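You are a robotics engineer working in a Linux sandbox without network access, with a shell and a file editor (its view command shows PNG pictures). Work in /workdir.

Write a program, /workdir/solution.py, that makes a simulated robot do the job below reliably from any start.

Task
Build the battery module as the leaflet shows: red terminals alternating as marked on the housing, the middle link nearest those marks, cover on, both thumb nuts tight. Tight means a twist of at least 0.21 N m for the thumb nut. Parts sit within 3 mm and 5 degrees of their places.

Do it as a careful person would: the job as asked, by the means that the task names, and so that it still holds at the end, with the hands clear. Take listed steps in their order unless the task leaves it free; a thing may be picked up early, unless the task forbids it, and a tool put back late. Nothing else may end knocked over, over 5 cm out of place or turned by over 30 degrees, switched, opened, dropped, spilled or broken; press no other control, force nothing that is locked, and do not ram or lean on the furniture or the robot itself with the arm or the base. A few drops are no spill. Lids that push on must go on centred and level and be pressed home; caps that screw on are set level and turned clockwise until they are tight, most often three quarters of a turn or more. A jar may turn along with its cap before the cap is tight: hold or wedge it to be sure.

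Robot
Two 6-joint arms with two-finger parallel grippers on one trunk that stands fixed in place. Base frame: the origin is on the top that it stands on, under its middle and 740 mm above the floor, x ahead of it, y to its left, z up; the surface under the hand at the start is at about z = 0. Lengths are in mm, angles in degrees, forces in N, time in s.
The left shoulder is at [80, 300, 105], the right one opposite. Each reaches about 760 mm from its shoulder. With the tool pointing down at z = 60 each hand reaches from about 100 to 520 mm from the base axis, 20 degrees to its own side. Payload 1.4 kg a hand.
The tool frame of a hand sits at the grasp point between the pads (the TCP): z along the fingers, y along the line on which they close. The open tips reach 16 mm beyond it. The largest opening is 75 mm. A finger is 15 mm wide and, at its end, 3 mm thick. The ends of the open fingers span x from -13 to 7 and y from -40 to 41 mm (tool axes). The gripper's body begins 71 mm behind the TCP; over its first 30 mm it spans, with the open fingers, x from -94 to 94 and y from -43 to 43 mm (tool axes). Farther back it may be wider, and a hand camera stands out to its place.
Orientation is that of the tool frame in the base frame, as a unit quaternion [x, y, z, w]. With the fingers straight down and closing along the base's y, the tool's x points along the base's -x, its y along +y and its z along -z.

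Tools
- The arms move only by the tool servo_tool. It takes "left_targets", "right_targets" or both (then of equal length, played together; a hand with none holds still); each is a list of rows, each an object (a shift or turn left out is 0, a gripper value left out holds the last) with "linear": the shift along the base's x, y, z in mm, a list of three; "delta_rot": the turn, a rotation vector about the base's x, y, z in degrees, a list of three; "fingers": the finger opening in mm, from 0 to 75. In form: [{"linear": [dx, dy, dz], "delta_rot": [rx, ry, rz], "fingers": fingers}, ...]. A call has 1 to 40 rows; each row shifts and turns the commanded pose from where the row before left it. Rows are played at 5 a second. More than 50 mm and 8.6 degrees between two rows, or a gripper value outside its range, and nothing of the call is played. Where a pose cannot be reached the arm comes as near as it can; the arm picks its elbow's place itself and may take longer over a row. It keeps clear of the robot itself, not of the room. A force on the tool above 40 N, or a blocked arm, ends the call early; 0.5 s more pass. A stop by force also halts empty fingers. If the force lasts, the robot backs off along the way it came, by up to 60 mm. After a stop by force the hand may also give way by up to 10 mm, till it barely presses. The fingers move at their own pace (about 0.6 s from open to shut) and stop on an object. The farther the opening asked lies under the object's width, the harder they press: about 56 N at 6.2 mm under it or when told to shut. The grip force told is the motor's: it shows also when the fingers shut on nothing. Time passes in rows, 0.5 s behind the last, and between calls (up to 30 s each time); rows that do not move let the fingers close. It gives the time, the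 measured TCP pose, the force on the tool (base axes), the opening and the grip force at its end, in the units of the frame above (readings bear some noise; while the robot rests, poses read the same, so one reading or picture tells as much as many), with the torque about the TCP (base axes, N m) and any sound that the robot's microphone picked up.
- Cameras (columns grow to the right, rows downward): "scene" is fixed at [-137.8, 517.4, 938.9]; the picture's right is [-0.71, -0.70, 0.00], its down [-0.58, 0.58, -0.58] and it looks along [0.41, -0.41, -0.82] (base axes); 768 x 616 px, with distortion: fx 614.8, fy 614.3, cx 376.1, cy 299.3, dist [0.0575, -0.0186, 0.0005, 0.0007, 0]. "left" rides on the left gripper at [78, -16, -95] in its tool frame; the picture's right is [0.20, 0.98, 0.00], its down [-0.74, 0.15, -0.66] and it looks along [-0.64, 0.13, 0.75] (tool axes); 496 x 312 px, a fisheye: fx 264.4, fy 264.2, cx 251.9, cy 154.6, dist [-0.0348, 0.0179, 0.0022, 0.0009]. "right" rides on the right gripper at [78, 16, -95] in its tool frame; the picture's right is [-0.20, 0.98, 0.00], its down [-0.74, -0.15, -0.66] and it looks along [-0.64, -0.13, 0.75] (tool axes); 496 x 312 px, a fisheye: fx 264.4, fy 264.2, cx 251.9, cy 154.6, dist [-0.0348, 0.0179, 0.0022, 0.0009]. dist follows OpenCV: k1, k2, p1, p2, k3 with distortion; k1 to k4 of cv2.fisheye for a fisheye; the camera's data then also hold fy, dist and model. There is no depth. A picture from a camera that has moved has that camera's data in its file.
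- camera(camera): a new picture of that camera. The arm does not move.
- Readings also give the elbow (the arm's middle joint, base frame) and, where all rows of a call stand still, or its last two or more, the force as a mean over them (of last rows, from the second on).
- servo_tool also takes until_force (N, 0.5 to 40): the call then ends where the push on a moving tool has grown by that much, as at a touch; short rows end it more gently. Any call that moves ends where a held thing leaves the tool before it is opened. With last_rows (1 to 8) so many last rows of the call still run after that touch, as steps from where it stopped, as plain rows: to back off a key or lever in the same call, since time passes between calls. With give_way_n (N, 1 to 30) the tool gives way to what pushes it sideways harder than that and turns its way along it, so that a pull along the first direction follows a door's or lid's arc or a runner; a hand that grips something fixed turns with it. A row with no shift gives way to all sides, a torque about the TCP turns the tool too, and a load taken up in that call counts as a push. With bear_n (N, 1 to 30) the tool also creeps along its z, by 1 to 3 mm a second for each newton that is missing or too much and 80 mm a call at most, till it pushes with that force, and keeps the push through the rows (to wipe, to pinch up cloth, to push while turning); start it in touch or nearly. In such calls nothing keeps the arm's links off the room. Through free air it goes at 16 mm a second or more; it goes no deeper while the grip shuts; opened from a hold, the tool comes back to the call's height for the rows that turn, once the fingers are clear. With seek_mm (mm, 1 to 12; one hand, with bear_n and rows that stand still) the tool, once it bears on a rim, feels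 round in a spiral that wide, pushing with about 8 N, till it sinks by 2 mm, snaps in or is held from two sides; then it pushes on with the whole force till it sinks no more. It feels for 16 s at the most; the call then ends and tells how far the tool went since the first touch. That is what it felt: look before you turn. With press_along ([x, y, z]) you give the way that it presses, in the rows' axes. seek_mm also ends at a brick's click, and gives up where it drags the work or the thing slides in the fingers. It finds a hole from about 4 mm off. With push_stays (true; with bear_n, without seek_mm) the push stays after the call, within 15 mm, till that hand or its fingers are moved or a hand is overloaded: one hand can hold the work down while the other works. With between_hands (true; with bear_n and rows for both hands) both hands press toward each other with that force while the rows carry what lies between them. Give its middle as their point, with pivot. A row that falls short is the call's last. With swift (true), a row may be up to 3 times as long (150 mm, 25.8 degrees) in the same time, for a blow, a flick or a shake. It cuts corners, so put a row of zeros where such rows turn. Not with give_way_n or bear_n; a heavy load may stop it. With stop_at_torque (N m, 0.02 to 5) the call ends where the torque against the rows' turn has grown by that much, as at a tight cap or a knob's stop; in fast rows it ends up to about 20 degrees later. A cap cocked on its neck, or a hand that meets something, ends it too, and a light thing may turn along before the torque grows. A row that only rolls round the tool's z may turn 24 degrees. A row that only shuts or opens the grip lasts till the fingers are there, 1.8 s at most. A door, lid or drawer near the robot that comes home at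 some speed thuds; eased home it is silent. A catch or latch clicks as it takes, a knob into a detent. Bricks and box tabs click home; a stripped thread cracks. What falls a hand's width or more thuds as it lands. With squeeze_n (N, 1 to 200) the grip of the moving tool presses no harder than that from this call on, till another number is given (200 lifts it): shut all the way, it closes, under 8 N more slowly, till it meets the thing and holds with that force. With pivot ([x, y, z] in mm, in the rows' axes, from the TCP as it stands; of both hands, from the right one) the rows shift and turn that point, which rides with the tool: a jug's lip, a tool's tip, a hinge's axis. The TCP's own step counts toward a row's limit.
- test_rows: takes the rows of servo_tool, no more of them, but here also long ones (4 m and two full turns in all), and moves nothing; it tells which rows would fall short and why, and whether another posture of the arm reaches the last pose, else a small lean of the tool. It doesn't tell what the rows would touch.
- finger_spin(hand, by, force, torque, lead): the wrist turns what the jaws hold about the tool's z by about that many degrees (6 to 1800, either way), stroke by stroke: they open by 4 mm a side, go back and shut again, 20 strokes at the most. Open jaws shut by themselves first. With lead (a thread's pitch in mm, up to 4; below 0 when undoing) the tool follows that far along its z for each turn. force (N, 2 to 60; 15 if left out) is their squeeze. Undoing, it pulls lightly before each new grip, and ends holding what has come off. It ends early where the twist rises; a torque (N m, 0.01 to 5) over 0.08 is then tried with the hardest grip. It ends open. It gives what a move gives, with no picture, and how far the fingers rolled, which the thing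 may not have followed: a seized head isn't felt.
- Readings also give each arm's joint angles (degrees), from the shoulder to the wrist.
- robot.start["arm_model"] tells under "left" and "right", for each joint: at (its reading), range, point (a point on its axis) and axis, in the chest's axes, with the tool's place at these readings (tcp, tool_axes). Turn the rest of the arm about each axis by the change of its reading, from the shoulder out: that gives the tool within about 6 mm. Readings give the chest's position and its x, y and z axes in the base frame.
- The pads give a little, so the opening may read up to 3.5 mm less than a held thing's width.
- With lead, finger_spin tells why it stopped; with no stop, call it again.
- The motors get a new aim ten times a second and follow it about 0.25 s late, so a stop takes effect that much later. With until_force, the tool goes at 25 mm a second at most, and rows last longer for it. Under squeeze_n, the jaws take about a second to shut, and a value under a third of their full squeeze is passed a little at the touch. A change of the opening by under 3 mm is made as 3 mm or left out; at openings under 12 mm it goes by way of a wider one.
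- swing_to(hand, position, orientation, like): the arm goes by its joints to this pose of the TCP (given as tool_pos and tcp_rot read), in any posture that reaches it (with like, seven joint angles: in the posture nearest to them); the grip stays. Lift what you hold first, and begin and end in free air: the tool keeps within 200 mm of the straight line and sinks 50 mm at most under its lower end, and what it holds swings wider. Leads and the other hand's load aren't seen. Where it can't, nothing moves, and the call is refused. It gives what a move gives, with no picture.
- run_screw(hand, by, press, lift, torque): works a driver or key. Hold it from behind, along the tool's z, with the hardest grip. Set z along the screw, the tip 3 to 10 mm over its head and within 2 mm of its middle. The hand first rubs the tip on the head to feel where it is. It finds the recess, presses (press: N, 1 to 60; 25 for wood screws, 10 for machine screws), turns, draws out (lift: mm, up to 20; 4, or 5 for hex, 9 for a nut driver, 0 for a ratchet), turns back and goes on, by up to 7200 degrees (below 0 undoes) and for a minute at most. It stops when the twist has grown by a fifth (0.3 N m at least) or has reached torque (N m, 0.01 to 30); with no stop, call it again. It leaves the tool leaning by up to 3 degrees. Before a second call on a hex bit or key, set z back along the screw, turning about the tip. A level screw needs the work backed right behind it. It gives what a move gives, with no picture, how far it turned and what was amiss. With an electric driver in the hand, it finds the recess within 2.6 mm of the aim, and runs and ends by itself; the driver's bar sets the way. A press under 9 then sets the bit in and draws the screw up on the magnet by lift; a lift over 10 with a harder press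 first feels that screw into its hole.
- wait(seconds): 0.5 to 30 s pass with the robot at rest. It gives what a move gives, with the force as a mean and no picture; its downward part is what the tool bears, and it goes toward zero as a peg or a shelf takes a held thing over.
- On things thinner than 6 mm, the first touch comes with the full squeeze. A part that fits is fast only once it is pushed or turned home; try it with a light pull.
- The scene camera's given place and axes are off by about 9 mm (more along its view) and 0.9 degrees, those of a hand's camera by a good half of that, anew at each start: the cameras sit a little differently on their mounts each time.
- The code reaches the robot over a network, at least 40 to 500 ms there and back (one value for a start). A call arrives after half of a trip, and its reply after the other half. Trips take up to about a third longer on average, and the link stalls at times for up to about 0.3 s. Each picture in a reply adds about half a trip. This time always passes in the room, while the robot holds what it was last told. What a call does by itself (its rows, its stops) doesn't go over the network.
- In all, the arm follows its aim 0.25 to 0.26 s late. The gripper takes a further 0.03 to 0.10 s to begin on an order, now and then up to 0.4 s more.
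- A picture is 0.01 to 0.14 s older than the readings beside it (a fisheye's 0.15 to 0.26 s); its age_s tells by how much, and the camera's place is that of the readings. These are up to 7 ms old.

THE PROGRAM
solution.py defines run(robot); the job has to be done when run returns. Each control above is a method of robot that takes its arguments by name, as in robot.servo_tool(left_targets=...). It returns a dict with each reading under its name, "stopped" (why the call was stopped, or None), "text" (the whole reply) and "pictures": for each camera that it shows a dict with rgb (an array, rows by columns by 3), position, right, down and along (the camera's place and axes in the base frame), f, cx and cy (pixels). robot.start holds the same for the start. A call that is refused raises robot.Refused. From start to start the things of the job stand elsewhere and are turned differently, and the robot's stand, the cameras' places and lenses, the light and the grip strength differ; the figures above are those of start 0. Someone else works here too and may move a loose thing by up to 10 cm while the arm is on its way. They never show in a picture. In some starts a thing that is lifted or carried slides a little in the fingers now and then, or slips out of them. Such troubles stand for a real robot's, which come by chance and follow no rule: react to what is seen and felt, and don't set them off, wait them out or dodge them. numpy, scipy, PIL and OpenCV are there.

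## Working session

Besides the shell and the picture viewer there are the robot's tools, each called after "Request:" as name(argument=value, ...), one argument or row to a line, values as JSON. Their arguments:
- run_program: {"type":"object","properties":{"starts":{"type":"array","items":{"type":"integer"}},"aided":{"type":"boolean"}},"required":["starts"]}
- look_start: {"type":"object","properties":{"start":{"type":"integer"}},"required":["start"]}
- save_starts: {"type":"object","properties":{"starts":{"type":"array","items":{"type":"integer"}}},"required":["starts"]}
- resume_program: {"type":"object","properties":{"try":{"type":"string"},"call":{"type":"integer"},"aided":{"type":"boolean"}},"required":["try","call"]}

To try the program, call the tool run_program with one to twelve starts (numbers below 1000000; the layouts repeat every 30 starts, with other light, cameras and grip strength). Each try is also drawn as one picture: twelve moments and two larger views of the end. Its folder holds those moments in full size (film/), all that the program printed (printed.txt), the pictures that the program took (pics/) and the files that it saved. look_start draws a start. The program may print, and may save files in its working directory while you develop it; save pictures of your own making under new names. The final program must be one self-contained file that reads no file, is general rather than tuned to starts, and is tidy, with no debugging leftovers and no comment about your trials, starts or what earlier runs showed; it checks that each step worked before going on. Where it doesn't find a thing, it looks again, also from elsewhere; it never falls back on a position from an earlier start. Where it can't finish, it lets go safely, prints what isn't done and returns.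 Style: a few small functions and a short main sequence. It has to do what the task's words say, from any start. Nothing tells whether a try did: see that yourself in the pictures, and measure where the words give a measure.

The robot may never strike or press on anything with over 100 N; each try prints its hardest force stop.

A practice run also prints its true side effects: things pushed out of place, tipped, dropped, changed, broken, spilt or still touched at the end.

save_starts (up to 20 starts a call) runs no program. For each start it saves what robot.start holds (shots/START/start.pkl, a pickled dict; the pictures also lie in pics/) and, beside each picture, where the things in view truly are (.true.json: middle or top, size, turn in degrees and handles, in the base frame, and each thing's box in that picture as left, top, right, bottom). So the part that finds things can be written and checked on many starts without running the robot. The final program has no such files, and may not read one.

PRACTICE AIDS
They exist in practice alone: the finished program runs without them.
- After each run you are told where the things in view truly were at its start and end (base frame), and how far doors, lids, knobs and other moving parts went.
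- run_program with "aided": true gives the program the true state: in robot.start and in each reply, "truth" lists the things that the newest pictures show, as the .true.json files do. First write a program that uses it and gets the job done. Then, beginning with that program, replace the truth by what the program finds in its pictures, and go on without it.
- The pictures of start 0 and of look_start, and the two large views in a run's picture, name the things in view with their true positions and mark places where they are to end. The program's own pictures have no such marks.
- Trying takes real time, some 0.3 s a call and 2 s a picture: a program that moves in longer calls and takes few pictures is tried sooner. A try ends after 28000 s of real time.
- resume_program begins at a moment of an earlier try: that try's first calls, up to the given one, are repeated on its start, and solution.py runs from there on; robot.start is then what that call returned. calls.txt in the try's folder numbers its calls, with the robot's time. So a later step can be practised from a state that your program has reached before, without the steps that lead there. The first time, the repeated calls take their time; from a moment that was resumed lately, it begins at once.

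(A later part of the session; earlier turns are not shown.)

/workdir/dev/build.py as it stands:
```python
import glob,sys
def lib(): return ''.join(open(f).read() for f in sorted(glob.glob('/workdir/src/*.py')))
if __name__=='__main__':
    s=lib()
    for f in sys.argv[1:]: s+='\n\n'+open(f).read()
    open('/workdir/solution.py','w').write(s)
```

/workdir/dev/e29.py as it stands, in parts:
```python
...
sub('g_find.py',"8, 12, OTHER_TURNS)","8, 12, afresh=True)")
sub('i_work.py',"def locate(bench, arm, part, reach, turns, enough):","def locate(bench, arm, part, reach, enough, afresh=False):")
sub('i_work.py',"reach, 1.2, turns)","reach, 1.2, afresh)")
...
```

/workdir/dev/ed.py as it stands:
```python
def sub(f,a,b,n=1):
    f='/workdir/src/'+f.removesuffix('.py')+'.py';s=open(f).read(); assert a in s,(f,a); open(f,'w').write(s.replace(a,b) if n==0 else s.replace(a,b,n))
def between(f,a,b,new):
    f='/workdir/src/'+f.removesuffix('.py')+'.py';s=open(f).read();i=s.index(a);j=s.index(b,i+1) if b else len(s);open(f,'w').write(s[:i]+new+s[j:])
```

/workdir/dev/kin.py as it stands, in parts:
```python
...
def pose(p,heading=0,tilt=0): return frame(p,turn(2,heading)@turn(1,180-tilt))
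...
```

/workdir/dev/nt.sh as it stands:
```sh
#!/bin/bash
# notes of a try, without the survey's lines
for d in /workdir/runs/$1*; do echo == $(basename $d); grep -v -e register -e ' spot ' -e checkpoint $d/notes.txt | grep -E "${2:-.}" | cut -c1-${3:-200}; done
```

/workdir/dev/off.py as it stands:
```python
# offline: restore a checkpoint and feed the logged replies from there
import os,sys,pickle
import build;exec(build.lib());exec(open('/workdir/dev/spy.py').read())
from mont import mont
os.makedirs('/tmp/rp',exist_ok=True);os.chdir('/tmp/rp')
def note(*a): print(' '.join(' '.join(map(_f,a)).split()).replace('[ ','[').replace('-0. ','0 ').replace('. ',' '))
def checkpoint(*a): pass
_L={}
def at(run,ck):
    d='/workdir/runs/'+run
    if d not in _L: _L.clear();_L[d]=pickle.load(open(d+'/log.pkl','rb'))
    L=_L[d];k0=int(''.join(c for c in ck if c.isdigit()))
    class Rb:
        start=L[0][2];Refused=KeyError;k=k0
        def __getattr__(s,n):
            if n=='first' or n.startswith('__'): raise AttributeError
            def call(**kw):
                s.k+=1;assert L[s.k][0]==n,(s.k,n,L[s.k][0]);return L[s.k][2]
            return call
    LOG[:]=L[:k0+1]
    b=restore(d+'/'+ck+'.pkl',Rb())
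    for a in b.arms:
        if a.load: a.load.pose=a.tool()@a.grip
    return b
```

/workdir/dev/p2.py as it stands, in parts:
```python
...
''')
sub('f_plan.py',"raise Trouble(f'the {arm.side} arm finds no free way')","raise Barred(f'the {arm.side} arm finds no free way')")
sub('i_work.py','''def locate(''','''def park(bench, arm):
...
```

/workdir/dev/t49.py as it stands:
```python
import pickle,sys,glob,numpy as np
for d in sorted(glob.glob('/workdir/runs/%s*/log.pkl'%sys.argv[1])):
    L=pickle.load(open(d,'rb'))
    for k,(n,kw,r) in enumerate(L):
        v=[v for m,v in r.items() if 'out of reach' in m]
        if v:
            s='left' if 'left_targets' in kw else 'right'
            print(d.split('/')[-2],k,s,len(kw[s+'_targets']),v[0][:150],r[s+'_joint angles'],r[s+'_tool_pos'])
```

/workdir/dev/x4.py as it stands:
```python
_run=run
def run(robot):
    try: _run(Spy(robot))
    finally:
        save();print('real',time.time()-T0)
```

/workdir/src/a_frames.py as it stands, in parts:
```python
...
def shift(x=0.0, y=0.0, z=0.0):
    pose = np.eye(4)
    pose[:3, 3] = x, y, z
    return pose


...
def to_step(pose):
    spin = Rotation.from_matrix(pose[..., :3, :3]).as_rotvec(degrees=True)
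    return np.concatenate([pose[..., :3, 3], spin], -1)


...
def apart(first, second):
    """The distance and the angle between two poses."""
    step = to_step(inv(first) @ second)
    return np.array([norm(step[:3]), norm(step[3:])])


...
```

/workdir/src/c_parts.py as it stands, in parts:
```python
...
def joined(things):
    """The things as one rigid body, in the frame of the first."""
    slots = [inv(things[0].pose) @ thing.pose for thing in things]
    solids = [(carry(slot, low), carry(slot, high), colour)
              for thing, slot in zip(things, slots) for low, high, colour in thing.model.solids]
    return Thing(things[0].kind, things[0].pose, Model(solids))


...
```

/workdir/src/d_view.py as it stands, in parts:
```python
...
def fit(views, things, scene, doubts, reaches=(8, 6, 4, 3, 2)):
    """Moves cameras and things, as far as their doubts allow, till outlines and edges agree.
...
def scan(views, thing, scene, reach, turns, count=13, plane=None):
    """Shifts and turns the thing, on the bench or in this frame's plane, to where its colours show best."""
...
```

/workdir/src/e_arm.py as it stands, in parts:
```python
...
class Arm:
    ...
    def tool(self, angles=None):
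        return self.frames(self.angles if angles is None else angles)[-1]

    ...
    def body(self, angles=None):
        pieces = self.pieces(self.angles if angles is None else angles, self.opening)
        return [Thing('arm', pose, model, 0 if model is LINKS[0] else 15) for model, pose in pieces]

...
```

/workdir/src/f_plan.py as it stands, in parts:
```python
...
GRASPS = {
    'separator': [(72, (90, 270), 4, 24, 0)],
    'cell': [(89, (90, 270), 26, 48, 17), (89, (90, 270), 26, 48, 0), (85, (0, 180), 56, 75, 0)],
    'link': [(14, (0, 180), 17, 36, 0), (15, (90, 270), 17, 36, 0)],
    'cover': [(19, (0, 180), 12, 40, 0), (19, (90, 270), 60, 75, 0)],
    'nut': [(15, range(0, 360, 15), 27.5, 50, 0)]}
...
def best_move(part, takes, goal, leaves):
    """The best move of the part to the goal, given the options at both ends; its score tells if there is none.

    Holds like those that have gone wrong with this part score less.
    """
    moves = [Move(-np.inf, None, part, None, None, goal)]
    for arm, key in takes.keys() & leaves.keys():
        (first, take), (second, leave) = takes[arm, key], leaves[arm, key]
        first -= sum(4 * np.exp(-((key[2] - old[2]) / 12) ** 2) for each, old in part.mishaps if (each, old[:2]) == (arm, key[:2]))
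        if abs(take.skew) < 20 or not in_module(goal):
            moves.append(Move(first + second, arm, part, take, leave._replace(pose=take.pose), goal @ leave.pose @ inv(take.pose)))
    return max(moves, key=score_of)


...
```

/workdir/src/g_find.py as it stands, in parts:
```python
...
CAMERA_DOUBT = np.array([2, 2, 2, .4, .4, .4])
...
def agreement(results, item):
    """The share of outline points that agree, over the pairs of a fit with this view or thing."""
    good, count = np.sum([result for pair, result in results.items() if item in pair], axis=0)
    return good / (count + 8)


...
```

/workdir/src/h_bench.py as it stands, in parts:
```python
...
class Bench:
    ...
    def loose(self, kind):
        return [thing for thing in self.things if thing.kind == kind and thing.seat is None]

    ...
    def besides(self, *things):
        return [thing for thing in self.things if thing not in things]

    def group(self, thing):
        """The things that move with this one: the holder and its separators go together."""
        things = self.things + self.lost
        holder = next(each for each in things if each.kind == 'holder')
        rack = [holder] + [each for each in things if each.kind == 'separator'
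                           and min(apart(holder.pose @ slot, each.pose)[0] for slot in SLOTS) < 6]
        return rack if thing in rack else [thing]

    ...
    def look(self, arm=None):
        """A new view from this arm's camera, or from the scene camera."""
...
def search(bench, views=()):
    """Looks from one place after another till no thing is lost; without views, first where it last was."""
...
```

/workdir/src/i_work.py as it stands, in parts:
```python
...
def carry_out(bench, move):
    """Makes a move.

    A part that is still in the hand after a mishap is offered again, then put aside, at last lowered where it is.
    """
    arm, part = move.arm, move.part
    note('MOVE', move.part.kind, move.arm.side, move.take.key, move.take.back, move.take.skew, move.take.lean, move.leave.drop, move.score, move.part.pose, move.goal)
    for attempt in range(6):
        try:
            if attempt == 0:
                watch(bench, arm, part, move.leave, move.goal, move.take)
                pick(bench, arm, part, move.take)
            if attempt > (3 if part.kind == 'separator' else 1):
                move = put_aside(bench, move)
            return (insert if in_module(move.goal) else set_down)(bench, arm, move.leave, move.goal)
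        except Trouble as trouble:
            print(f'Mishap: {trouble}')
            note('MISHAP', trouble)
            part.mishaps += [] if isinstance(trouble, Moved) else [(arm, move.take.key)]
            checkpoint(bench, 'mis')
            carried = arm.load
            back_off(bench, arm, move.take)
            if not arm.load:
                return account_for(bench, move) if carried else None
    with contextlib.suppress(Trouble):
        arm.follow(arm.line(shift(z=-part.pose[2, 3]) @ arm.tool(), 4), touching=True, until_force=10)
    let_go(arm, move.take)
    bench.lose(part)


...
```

```bash
cd /workdir/dev; python3 t49.py 028; ./nt.sh 028_start53 'MOVE|MISHAP|locate' 200 | head -40; ./nt.sh 028_start52 'MISHAP|locate cell' 200;  ./nt.sh 028_start47 'MOVE|MISHAP' 200
```

```text
028_start41 475 right 2 row 1 (row 1: the arm can't take that pose from this posture; short by 0.0 mm and 3.0 degrees) [29.9, 8.4, 0.0, 89.7, 57.7, 82.0, -15.6] [374.5, -106.2, 154.0]
028_start47 540 right 15 row 3 (row 3: the arm would meet the other arm; short by 5.0 mm and 1.0 degrees) [80.0, 34.6, 0.0, 84.8, 31.0, 89.9, 4.3] [141.7, 186.7, 23.9]
028_start47 544 right 11 row 3 (row 3: the arm would meet the other arm; short by 12.0 mm and 2.0 degrees) [80.7, 33.5, 0.0, 82.3, 34.4, 91.6, 6.0] [139.7, 187.3, 41.8]
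028_start47 548 left 39 row 36 (row 36: the arm would meet the robot's body; short by 5.0 mm and 1.0 degrees) [94.0, -28.2, 0.0, 137.0, 82.1, 121.4, 110.9] [103.1, 179.3, 79.5]
028_start47 552 left 5 row 1 (row 1: the arm would meet the robot's body; short by 3.0 mm and 1.0 degrees) [94.7, -28.1, 0.0, 137.2, 82.1, 121.3, 111.6] [101.8, 179.7, 78.4]
== 028_start53
[25 c43 r103] MOVE separator left (72,90,38) 60 0 0 0 -6.39 [464.8 -64.9 8 0 0 83.5] [377.6 152.2 16 0 0 92.5]
[29 c84 r126] locate separator 0.85 [0.2 2.1 0 0 0 0.2] [0 -0.1 0.1 0.4 0 -0.1]
[31 c89 r130] locate separator 0.76 [0.5 -0.1 0 0 0 -0.2] [-0.1 0.3 0 0.3 0 -0.2]
[53 c156 r189] MOVE separator left (72,90,42) 60 0 0 0 -8.50 [458.1 -105.7 8 0 0 83.4] [375.9 190.4 16 0 0 92.5]
[59 c184 r209] locate separator 0.71 [-1.1 0.7 0 0 0 -0.2] [0 -0.4 0.1 0.2 0 -0.1]
[62 c192 r214] locate separator 0.72 [1.8 -1.8 0 0 0 0.2] [0.1 -0.2 0 0.3 0 0.1]
[88 c268 r285] MOVE separator right (72,90,46) 60 0 0 0 -9.53 [454.5 -146.9 8 0 0 83.4] [379.2 113.9 16 0 0 92.5]
[92 c285 r297] locate separator 0.75 [-1.4 -24.8 0 0 0 1.1] [0.7 4.1 -0.4 -0.6 0 0.3]
[92 c285 r297] MISHAP the separator stands otherwise than it seemed
[96 c296 r304] MOVE separator right (72,90,46) 60 0 0 0 -9.56 [479.8 -151.2 8 0 0 84.6] [379.2 113.9 16 0 0 92.5]
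[100 c306 r312] locate separator 0.68 [2.2 21.5 0 0 0 -1 ] [0 -0.2 0.1 0.1 0.1 0.4]
[100 c306 r312] MISHAP the separator stands otherwise than it seemed
[104 c317 r319] MOVE separator right (72,90,46) 60 0 0 0 -9.54 [457.9 -146.9 8 0 0 83.6] [379.2 113.9 16 0 0 92.5]
[108 c328 r329] locate separator 0.75 [-2.2 -20 0 0 0 0.7] [0.8 4.8 -0.3 -0.7 0.1 0.4]
[108 c328 r329] MISHAP the separator stands otherwise than it seemed
[112 c339 r336] MOVE separator right (72,90,46) 60 0 0 0 -9.56 [478 -151.4 8 0 0 84.3] [379.2 113.9 16 0 0 92.5]
[116 c350 r346] locate separator 0.67 [2.8 18.9 0 0 0 -0.7] [-0.1 -0.5 0.2 0.1 0.1 0.3]
[118 c354 r350] locate separator 0.72 [0.2 -0.6 0 0 0 -0.1] [-0.1 -0.5 0.5 0 0 -0.1]
[160 c483 r498] MOVE cell left (89,90,26) 60 0 0 17 -6.97 [519.6 409.3 0 0 0 -63.8] [378.4 133 16 0 0 -87.5]
[164 c512 r516] locate cell 0.63 [2.2 -4.5 0 0 0 0.4] [0 -0.2 0.1 0.1 -0.1 -0.1]
[166 c516 r519] locate cell 0.67 [-1.1 0.5 0 0 0 0 ] [0 -0.1 0.2 0.3 0.1 0.3]
[190 c572 r578] MOVE cell left (89,90,22) 60 0 0 17 -7.20 [310.6 478.9 0 0 0 30.4] [375 209.6 16 0 0 -87.5]
[193 c582 r585] locate cell 0.65 [-2.5 -0.8 0 0 0 0.1] [-0.1 1 -0.5 0.3 0 0 ]
[195 c587 r589] locate cell 0.67 [1.1 -2.5 0 0 0 -0.2] [0.1 -0.4 0.2 0.1 0.1 0.1]
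[218 c642 r643] MOVE cell left (89,270,30) 60 0 0 17 -8.58 [487.5 547.6 0 0 0 71 ] [376.7 171.3 16 0 0 92.5]
[221 c650 r649] locate cell 0.70 [-5.2 -0.5 0 0 0 -0.5] [0 -0.2 0.1 0.2 0 -0.1]
[223 c654 r651] locate cell 0.67 [-0.2 -1.4 0 0 0 -0.3] [0 -0.7 0.4 0.1 0.2 0.3]
[244 c707 r702] MOVE cell right (85,0,46) 60 0 0 0 -11.26 [75.9 162.8 0 0 0 120.7] [380.1 94.8 16 0 0 92.5]
[249 c732 r720] locate cell 0.73 [-1.5 0.5 0 0 0 0.1] [0 -0.1 0.1 0.2 -0.1 -0.3]
[251 c737 r723] locate cell 0.64 [0.5 -0.3 0 0 0 0.6] [0 0 0 0.1 -0.1 0 ]
[272 c794 r787] MOVE link left (14,0,22) 60 0 0 0 -5.60 [218.7 -109.2 0 0 0 93.7] [361.6 151.5 114 0 0 92.5]
[277 c831 r811] locate link 0.69 [0.2 -1.1 0 0 0 0 ] [0 -0.3 0.2 0 0 0 ]
[279 c836 r814] locate link 0.70 [-0.6 -1.2 0 0 0 0.1] [0.1 -0.3 0.3 0 0 0 ]
[298 c888 r864] MOVE link left (14,0,26) 60 0 0 0 -5.64 [139.5 -153 0 0 0 69.5] [395.2 114.6 114 0 0 92.5]
[302 c908 r880] locate link 0.66 [0.6 -0.8 0 0 0 -0.1] [0 -0.2 0.1 0 0 0 ]
[304 c913 r883] locate link 0.64 [0.1 -0.9 0 0 0 0.6] [0 0.1 0.1 0 -0.1 0 ]
[322 c962 r935] MOVE link left (15,90,18) 60 0 0 0 -6.24 [319.8 -121.7 0 0 0 51.9] [391.9 191.1 114 0 0 92.5]
[326 c983 r948] locate link 0.57 [0.4 0.8 0 0 0 0.3] [0 0.3 -0.1 0 0 0 ]
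[328 c987 r951] locate link 0.73 [0.7 -1.7 0 0 0 0.1] [0.1 -1 0.8 0.2 0 0 ]
== 028_start52
[120 c365 r378] locate cell 0.80 [1 -0.9 0 0 0 -0.6] [0 -0.4 0.2 0.4 0 -0.4]
[122 c370 r382] locate cell 0.78 [1.3 0.7 0 0 0 0.1] [-0.1 1.1 -0.3 0.4 0 -0.2]
[156 c464 r479] locate cell 0.73 [-0.1 -0.1 0 0 0 0.1] [0.1 -1 0.4 0.2 0 -0.2]
[158 c469 r483] locate cell 0.75 [-1.1 -0.4 0 0 0 -0.5] [0 0.3 0 0.2 0.1 0.1]
[184 c553 r565] locate cell 0.57 [0.6 1.1 0 0 0 -0.9] [-0.1 -0.9 0.2 0.1 0.2 0.4]
[187 c562 r570] locate cell 0.53 [0 1.6 0 0 0 -0.4] [0 0 -0.1 0.1 0 0 ]
[204 c623 r621] locate cell 0.69 [2.6 -1.5 0 0 0 -0.6] [0.1 0.6 -0.1 0.1 0 -0.3]
[207 c632 r627] locate cell 0.66 [0.4 -0.7 0 0 0 0.2] [0 -0.2 0.2 0.3 -0.1 -0.2]
[240 c748 r724] locate cell 0.02 [-3.7 20.6 0 0 0 0 ] [0 -0.4 0 0 0 0 ]
[240 c748 r724] MISHAP the cell is no longer where it was
[271 c846 r792] locate cell 0.82 [6.6 -2.4 0 0 0 2.2] [0 -1.5 1.7 0.1 -0.4 0 ]
[273 c850 r795] locate cell 0.81 [1.1 0.8 0 0 0 0.2] [0 -0.1 0.2 0.1 -0.1 -0.1]
[292 c920 r852] locate cell 0.81 [1.6 1.1 0 0 0 0 ] [0.1 0.9 -0.2 0.3 -0.1 -0.3]
[295 c928 r856] locate cell 0.75 [-1.7 2 0 0 0 0.4] [0 0.1 0 0.4 -0.1 -0.1]
== 028_start47
[34 c92 r133] MOVE separator right (72,90,30) 60 0 0 0 -5.19 [422.3 -204 8 0 0 79.1] [368.4 62.9 16 0 0 88.5]
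[59 c173 r197] MOVE separator right (72,90,38) 60 0 0 0 -7.76 [430.3 -158.9 8 0 0 79.3] [369.4 101.2 16 0 0 88.5]
[83 c248 r265] MOVE separator left (72,90,46) 60 0 0 0 -9.38 [438.7 -119 8 0 0 79.1] [370.4 139.5 16 0 0 88.5]
[110 c342 r353] MOVE cell left (85,180,34) 60 0 0 0 -8.25 [421 359.4 0 0 0 -131.4] [368 43.8 16 0 0 88.5]
[138 c432 r437] MOVE cell left (89,90,30) 60 0 0 17 -8.66 [554.3 393.8 0 0 0 -48.6] [368.9 82.1 16 0 0 -91.5]
[166 c516 r518] MOVE cell left (89,90,26) 30 0 0 17 -9.22 [476.4 226.2 0 0 0 -174.7] [370.9 158.7 16 0 0 -91.5]
[197 c610 r603] MOVE cell left (89,270,14) 60 0 0 0 -11.33 [153.7 453.1 0 0 0 126.5] [422 435.1 0 0 0 52.9]
[219 c680 r659] MOVE cell left (89,270,30) 60 0 0 17 -7.33 [422 435.1 0 0 0 52.9] [369.9 120.4 16 0 0 88.5]
[248 c755 r730] MOVE link left (15,90,18) 60 0 0 0 -7.01 [164.8 -122.2 0 0 0 151.1] [386.4 139.1 114 0 0 -91.5]
[273 c836 r793] MOVE link right (14,0,34) 60 0 0 0 -7.18 [280.6 -200.5 0 0 0 -5.9] [384.4 62.5 114 0 0 88.5]
[306 c939 r880] MOVE link left (15,90,26) 60 0 0 0 -6.76 [133.6 -192.5 0 0 0 163.9] [353.4 101.6 114 0 0 -91.5]
[331 c1026 r962] MOVE cover left (19,90,26) 60 0 0 0 -3.40 [230.5 124.7 0 0 0 82.5] [369.4 101.2 132.5 0 0 88.5]
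[355 c1104 r1028] MOVE nut left (15,0,26) 60 0 0 0 -5.57 [290.8 -113.8 0 0 0 0 ] [372 203.7 137.5 0 0 88.5]
[532 c1572 r1456] MOVE nut right (15,0,30) 60 0 0 0 -6.69 [142.1 199.3 0 0 0 0 ] [366.8 -1.2 137.5 0 0 13.5]
[540 c1611 r1483] MISHAP a move fell short
[544 c1622 r1496] MOVE nut left (15,0,34) 60 0 0 0 -9.52 [140.5 199.9 0 0 0 0 ] [366.8 -1.2 137.5 0 0 -16.5]
[548 c1650 r1513] MISHAP a move fell short
[554 c1663 r1522] MOVE nut right (15,0,38) 60 0 0 0 -10.28 [140.5 199.9 0 0 0 0 ] [366.8 -1.2 137.5 0 0 13.5]
```

View /workdir/runs/028_start53/film.png

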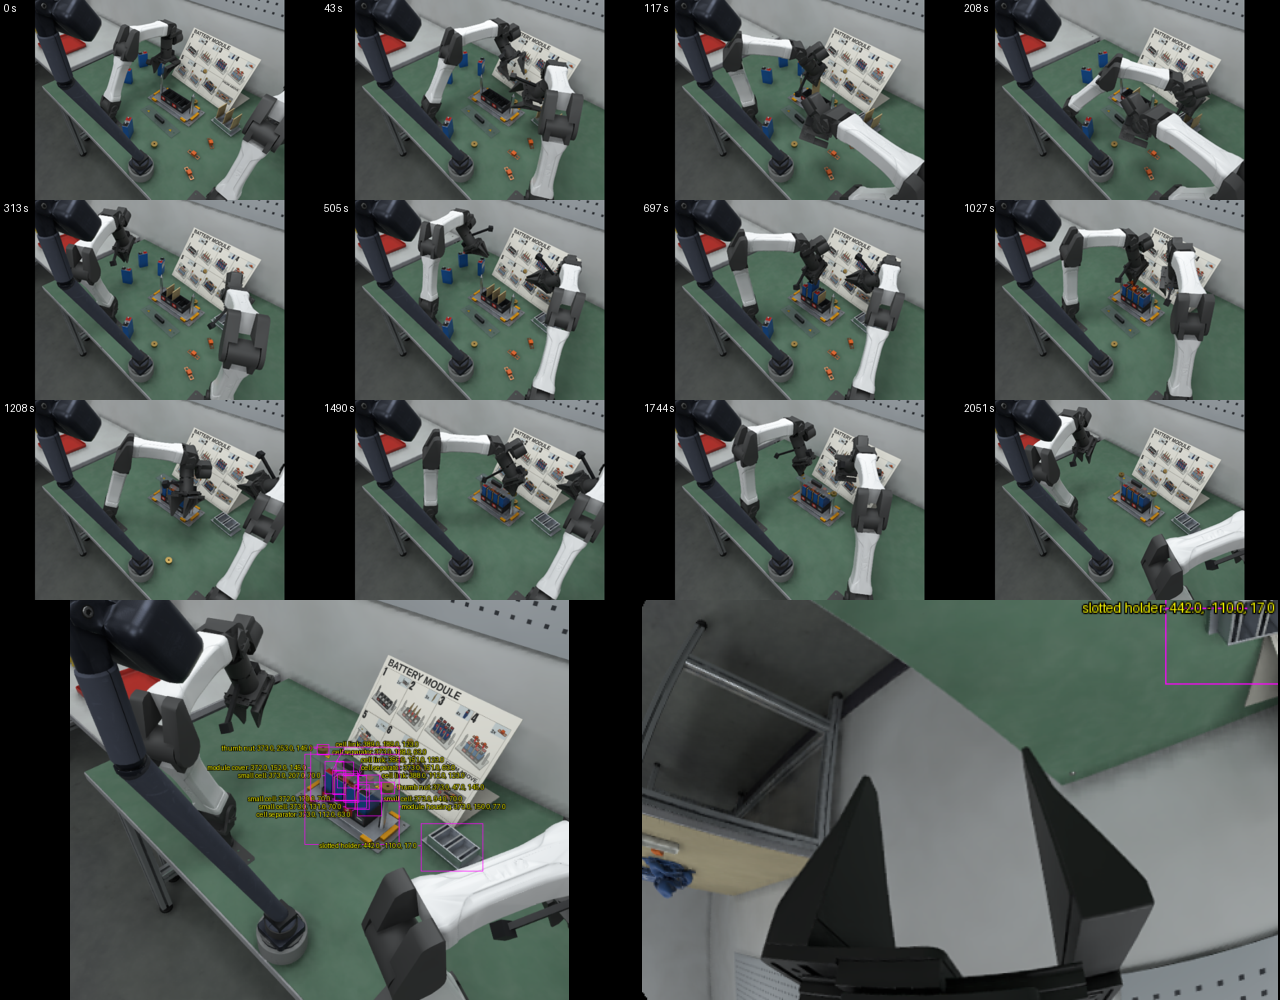

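```bash
cd /workdir/dev; cat mont.py; python3 -c "
import cv2,numpy as np
d='/workdir/runs/028_start53/'
ims=[cv2.resize(cv2.imread(d+'v%03d_loc.jpg'%k),(744,468)) for k in (92,100,108,116)]
cv2.imwrite('a.png',np.vstack([np.hstack(ims[:2]),np.hstack(ims[2:])]))"
```

```text
import cv2,sys,numpy as np
def mont(paths,out,cols,scale=1.0,labels=None):
    ims=[]
    for i,p in enumerate(paths):
        im=cv2.imread(p) if isinstance(p,str) else p
        im=cv2.resize(im,None,fx=scale,fy=scale,interpolation=cv2.INTER_AREA if scale<1 else cv2.INTER_CUBIC)
        if labels: cv2.putText(im,str(labels[i]),(5,18),0,0.6,(0,255,255),2)
        ims.append(im)
    h=max(i.shape[0] for i in ims);w=max(i.shape[1] for i in ims)
    rows=(len(ims)+cols-1)//cols
    M=np.zeros((rows*h,cols*w,3),np.uint8)
    for k,im in enumerate(ims):
        r,c=divmod(k,cols);M[r*h:r*h+im.shape[0],c*w:c*w+im.shape[1]]=im
    cv2.imwrite(out,M)
```

View /workdir/dev/a.png

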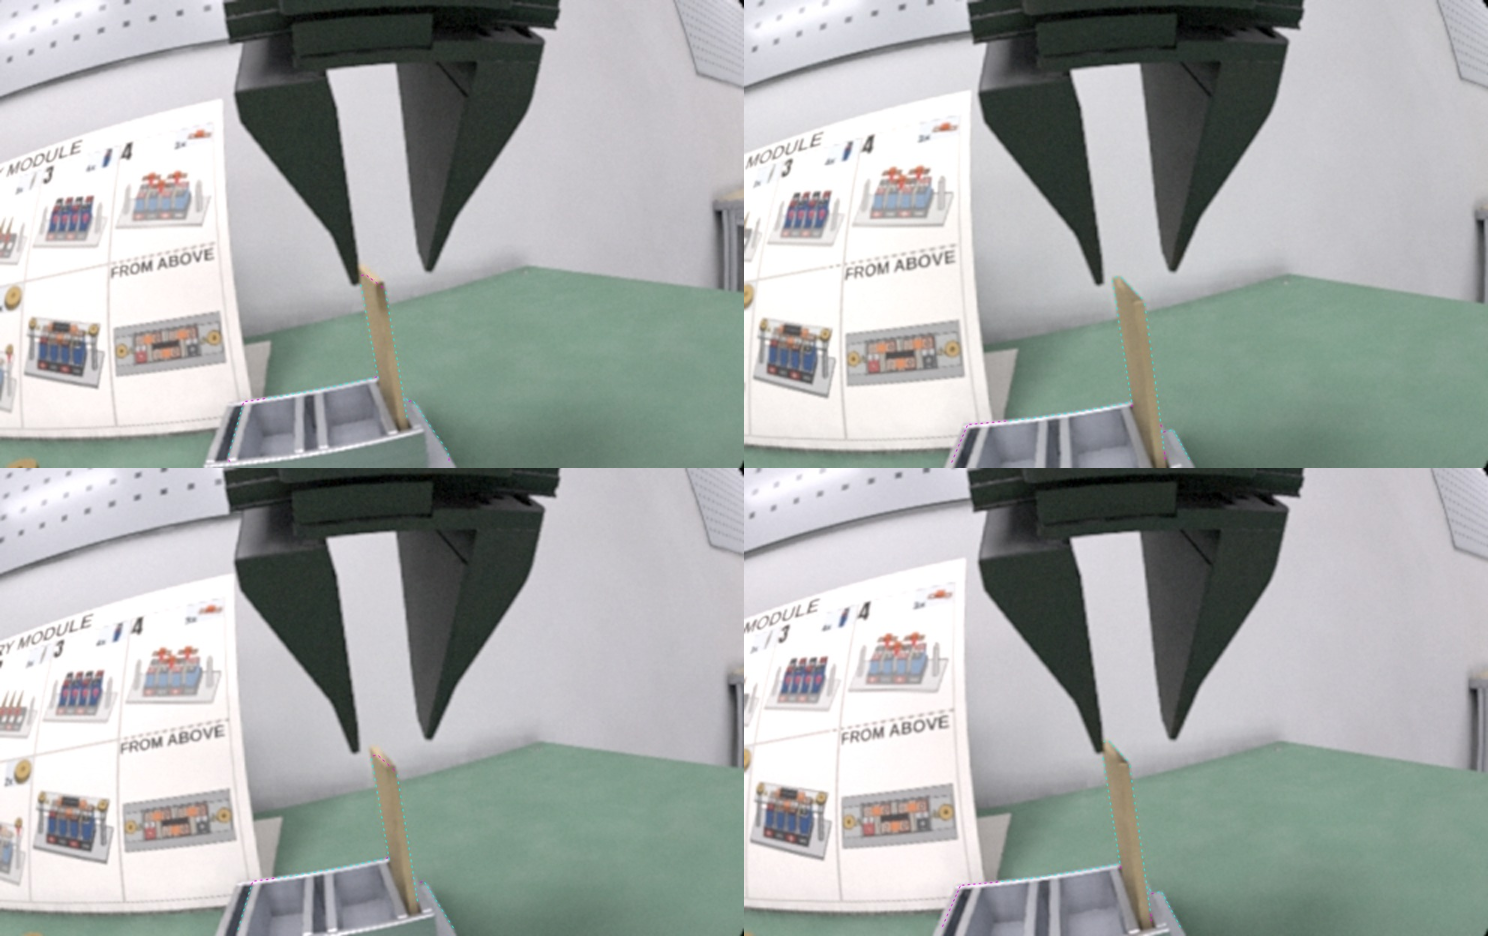

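```bash
cd /workdir/dev; export OMP_NUM_THREADS=1 OPENBLAS_NUM_THREADS=1; grep guess ../runs/028_start53/notes.txt | grep -E '^\[(92|108) ' | cut -c1-80 | head -8; cat > t52.py <<'E'
# first close looks again: each guess with its quality and shift
import off,glob,sys,re
from off import *
off.note=off.show=lambda *a:None
def cases(run,kinds):
    for l in open('/workdir/runs/%s/notes.txt'%run):
        m=re.match(r'\[(\d+) .*MOVE (\w+) (\w+)',l)
        if m: side=m[3];first=True
        m=re.match(r'\[(\d+) .*locate (\w+)',l)
        if m:
            f,first=first,False
            if m[2] not in kinds: continue
            k=int(m[1])-1
            b=at(run,'loc%d'%k);arm=b.arms[side=='right'];v=b.look(arm)
            p=min(b.loose(m[2]),key=lambda c:norm(c.pose[:3,3]+(0,0,GRASPS[m[2]][0][0])-(arm.tool()@shift(z=50 if f else 24))[:3,3]))
            yield k,f,b,arm,v,p
if __name__=='__main__':
  for run in sys.argv[1:]:
    for k,f,b,arm,v,p in cases(run,['separator']):
        if not f: continue
        g=b.group(p);body=joined(g);sc=b.besides(*g);s=body.pose;out=[]
        for reach in 0,16:
            body.pose=s;w=copy.copy(v)
            if reach: scan([w],body,sc,reach,[0],reach+1)
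            s1=to_step(inv(s)@body.pose)[:2]
            r=fit([w],[body],sc+[body],{body:np.array([16,16,0,0,0,1.2]),w:CAMERA_DOUBT})
            out.append('%s q%.2f %s cam%.1f n%s'%(s1.round(0),agreement(r,body),to_step(inv(s)@body.pose)[:2].round(0),apart(v.pose,w.pose)[0],r[w,body][1]))
        print(run[-7:],k,' | '.join(out),flush=True)
E
python3 t52.py 028_start53 028_start47 028_start41 028_start35 028_start50 028_start52
```

```text
[92 c285 r297] guess None 0.75 84.56
[92 c285 r297] guess -45 0.29 42.69
[92 c285 r297] guess -30 0.27 44.02
[92 c285 r297] guess -15 0.38 68.77
[92 c285 r297] guess 0 0.74 84.93
[92 c285 r297] guess 15 0.32 94.62
[92 c285 r297] guess 30 0.27 106.61
[92 c285 r297] guess 45 0.28 116.91
start53 28 [-0.  0.] q0.85 [0. 2.] cam0.1 n183 | [-0.  0.] q0.85 [0. 2.] cam0.1 n183
start53 58 [-0.  0.] q0.71 [-1.  1.] cam0.4 n156 | [-2. -4.] q0.71 [-1.  1.] cam0.4 n156
start53 91 [-0.  0.] q0.75 [ -1. -24.] cam4.2 n90 | [ -0. -16.] q0.75 [ -1. -25.] cam4.2 n90
start53 99 [-0.  0.] q0.68 [ 2. 21.] cam0.4 n97 | [ 0. 16.] q0.68 [ 2. 21.] cam0.2 n97
start53 107 [-0.  0.] q0.69 [1. 0.] cam0.9 n93 | [ -1. -10.] q0.75 [ -2. -20.] cam4.9 n86
start53 115 [-0. -0.] q0.46 [ -2. -10.] cam3.8 n89 | [ 1. 10.] q0.67 [ 3. 19.] cam0.6 n97
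start47 37 [ 0. -0.] q0.86 [2. 0.] cam2.5 n179 | [ 1. -4.] q0.86 [2. 0.] cam2.5 n179
start47 62 [0. 0.] q0.86 [-0.  1.] cam2.4 n149 | [-0.  2.] q0.87 [-0.  1.] cam2.4 n149
start47 86 [ 0. -0.] q0.84 [-2.  2.] cam1.3 n98 | [-1. -4.] q0.85 [-2.  2.] cam1.2 n98
start41 28 [0. 0.] q0.82 [2. 3.] cam3.6 n187 | [0. 0.] q0.82 [2. 3.] cam3.6 n187
start41 51 [0. 0.] q0.78 [-0.  0.] cam4.0 n148 | [-2.  0.] q0.79 [-0.  0.] cam4.0 n148
start41 74 [0. 0.] q0.68 [-3. -4.] cam2.9 n133 | [-5. -8.] q0.69 [-3. -4.] cam3.1 n134
start35 28 [ 0. -0.] q0.85 [-3. -5.] cam1.0 n183 | [-3. -3.] q0.85 [-3. -5.] cam1.0 n183
start35 50 [0. 0.] q0.88 [-1.  1.] cam1.4 n160 | [1. 2.] q0.88 [-1.  1.] cam1.4 n160
start35 71 [0. 0.] q0.79 [-0.  0.] cam2.4 n113 | [0. 8.] q0.80 [-0.  0.] cam2.3 n113
start50 28 [0. 0.] q0.76 [-1. -1.] cam1.5 n213 | [0. 0.] q0.76 [-1. -1.] cam1.5 n213
start50 52 [0. 0.] q0.77 [-1.  1.] cam2.5 n166 | [0. 7.] q0.77 [-1.  1.] cam2.5 n166
start50 73 [0. 0.] q0.77 [-1. -1.] cam3.8 n107 | [1. 9.] q0.77 [-0. -1.] cam3.8 n107
start52 28 [0. 0.] q0.80 [-1. -0.] cam1.3 n192 | [0. 0.] q0.80 [-1. -0.] cam1.3 n192
start52 64 [0. 0.] q0.77 [-0.  1.] cam2.4 n145 | [2. 2.] q0.77 [-0.  1.] cam2.4 n145
start52 89 [0. 0.] q0.74 [1. 4.] cam1.4 n133 | [2. 6.] q0.73 [1. 4.] cam1.4 n133
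```

```bash
cd /workdir/dev; cat > t53.py <<'E'
# in-hand slides, taps and rubs per move
import glob,re,sys,numpy as np
for pat in sys.argv[1:]:
  for d in sorted(glob.glob('/workdir/runs/%s*'%pat)):
    out=[];cur=None
    for l in open(d+'/notes.txt'):
        m=re.search(r'MOVE (\w+) (\w+)',l)
        if m: cur=dict(k=m[1][:2]+m[2][0].upper(),s=[],t=0,r=0,p='');out.append(cur)
        if cur is None: continue
        if ' miss ' in l:
            v=np.array(re.findall(r'\[([^\[\]]*)\]',l)[-1].split(),float);cur['s'].append(v)
        cur['t']+=' tap ' in l;cur['r']+=' rubbed ' in l
        if 'MISHAP' in l: cur['p']+='!'
        if 'placed False' in l: cur['p']+='?'
    def f(c):
        s=np.array(c['s']) if c['s'] else np.zeros((1,6))
        a,b=np.linalg.norm(s[:,:3],axis=1).max(),np.linalg.norm(s[:,3:],axis=1).max()
        return c['k']+(':%.0f/%.0f'%(a,b) if a>5 or b>3 else '')+(' t%d'%c['t'] if c['t']>1 else '')+(' r%d'%c['r'] if c['r'] else '')+c['p']
    print(d[-12:],', '.join(map(f,out)))
E
python3 t53.py 023 027 028; grep -h -i -E 'slip|left the tool|thud' ../runs/0*/printed.txt ../runs/0*/calls.txt | cut -c1-160 | sort | uniq -c | sort -rn | head
```

```text
/023_start62 seR, seR, seR, ceR, ceR, ceR!, ceR!, ceR, ceL:4/3 t47!, liR!, liR, liR, liR!, liR!, liR!, liR!, liR!, liR!, liR!, liR!, liR!, liR!, liR!, liR!
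/023_start67 seL, seL:6/1, seL:7/0, ceL, ceL!, ceL, ceL, ceL, ceL, liL, liL, liL, coL, nuL t41!, nuL, nuL t5
/023_start69 seL t2, seL, seL:12/0, ceL, ceL, ceL, ceL, ceL, ceL!, ceL, liL, liL, liL, coL t2, nuL, nuL t48!!, nuL t48!!, nuL t48!!, nuL t7
/023_start80 seR, seR, seR, ceL, ceR, ceL, ceL, ceR, ceR, liR, liR, liR, coR!, coR!, coR!, coR!, coR!, coR!, coR!, coR!, coR!
/023_start82 seR, seR, seR, ceL, ceR, ceL, ceL!, ceL, ceL, liR, liR, liL, coR t8, nuR t2, nuL
/023_start96 seL, seL, seL, ceL, ceL, ceL, ceL, ceL, ceL, ceL, liL, liL, liL, coL, nuL, nuL:9/3 t4
027_start110 seR, seR r3, seR, ceL, ceR, ceL, ceL, ceL, ceL r1, liR, liR, liR, coL, nuL r1!!
027_start112 seR, seR:6/0 t3 r6, seR, ceR, ceL!, ceL:11/2, ceL!, ceL!, ceL!, ceL!, ceL!, ceL, ceL:6/0, ceL!, ceL!, ceL!, ceL!, ceL!, ceL!
/027_start92 seR, seR, seR, ceR, ceR, ceR, ceL, liR, liR, liL!, liL!, liL!, liR, coR, nuR, nuL
/027_start97 seL, seL, seL:7/0, ceL, ceL, ceL!, ceL:1/3, ceL!, ceL, ceL, liL, liL, liL, coL, nuL r1, nuL r1
/027_start98 seL, seL, seL, ceL, ceL, ceR, ceL, ceL!, ceL, ceL!, liL, liL, liL!, liL, coL, nuL t3 r9, nuL r1
/027_start99 seL, seL, seL:9/0, ceL:6/1, ceL, ceL, ceL:7/2, ceL:2/4, ceL, liL, liL, liL!, liL, coL, nuL t3 r7, nuL r1
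/028_start35 seR, seR, seR, ceR, ceR, ceL, ceR, ceL, ceL, liR, liR, liR, coR, nuR, nuL
/028_start41 seR, seR, seR t2 r4, ceL, ceR, ceL, ceL, liR, liR, liL, coL r3, nuR, nuL r1
/028_start47 seR, seR, seL, ceL, ceL, ceL, ceL, ceL, liL, liR, liL, coL, nuL, nuR!, nuL!, nuR t4 r16
/028_start50 seR, seR, seR:8/0, ceL, ceR:5/2, ceL:8/6, ceL, ceR, ceR, liR, liR, liR, coL, nuL r1, nuR t2 r1
/028_start52 seR t2 r8, seR, seR, ceL, ceL, ceL, ceR, ceL!, ceL, ceR, liR, liL, liR, coR r4, nuR, nuL
/028_start53 seL, seL, seR!, seR!, seR!, seR t3 r8, ceL, ceL, ceL:6/1, ceR, liL, liL, liL, coL, nuL!, nuL r1, nuL r1
      5 Mishap: stopped in row 6 (left hand): the held thing left the tool; the commanded pose is now the measured one
      1 TROUBLE stopped in row 4 (left hand): the held thing left the tool; the commanded pose is now the measured one
      1 TROUBLE stopped in row 12 (right hand): the held thing left the tool; the commanded pose is now the measured one
      1 Mishap: stopped in row 5 (left hand): the held thing left the tool; the commanded pose is now the measured one
```

```bash
cd /workdir/dev; cat > e30.py <<'E'
from ed import *
sub('f_plan.py',"""        first -= sum(4 * np.exp(-((key[2] - old[2]) / 12) ** 2) for each, old in part.mishaps if (each, old[:2]) == (arm, key[:2]))
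""","""        first -= sum(blame * np.exp(-((key[2] - old[2]) / 12) ** 2)
                     for each, old, blame in part.mishaps if (each, old[:2]) == (arm, key[:2]))
""")
sub('i_work.py',"part.mishaps += [] if isinstance(trouble, Moved) else [(arm, move.take.key)]","part.mishaps.append((arm, move.take.key, 1 if isinstance(trouble, Moved) else 4))")
E
python3 e30.py; python3 build.py spy.py x4.py; grep -l "left the tool" ../runs/*/printed.txt; df -h /workdir | tail -1; du -sh ../runs
```

```text
../runs/017_start26/printed.txt
../runs/020_start66/printed.txt
../runs/020_start68/printed.txt
../runs/023_start69/printed.txt
../runs/026_start69/printed.txt
../runs/027_start97/printed.txt
/dev/vda        252G   11G   71G  13% /
8.8G	../runs
```

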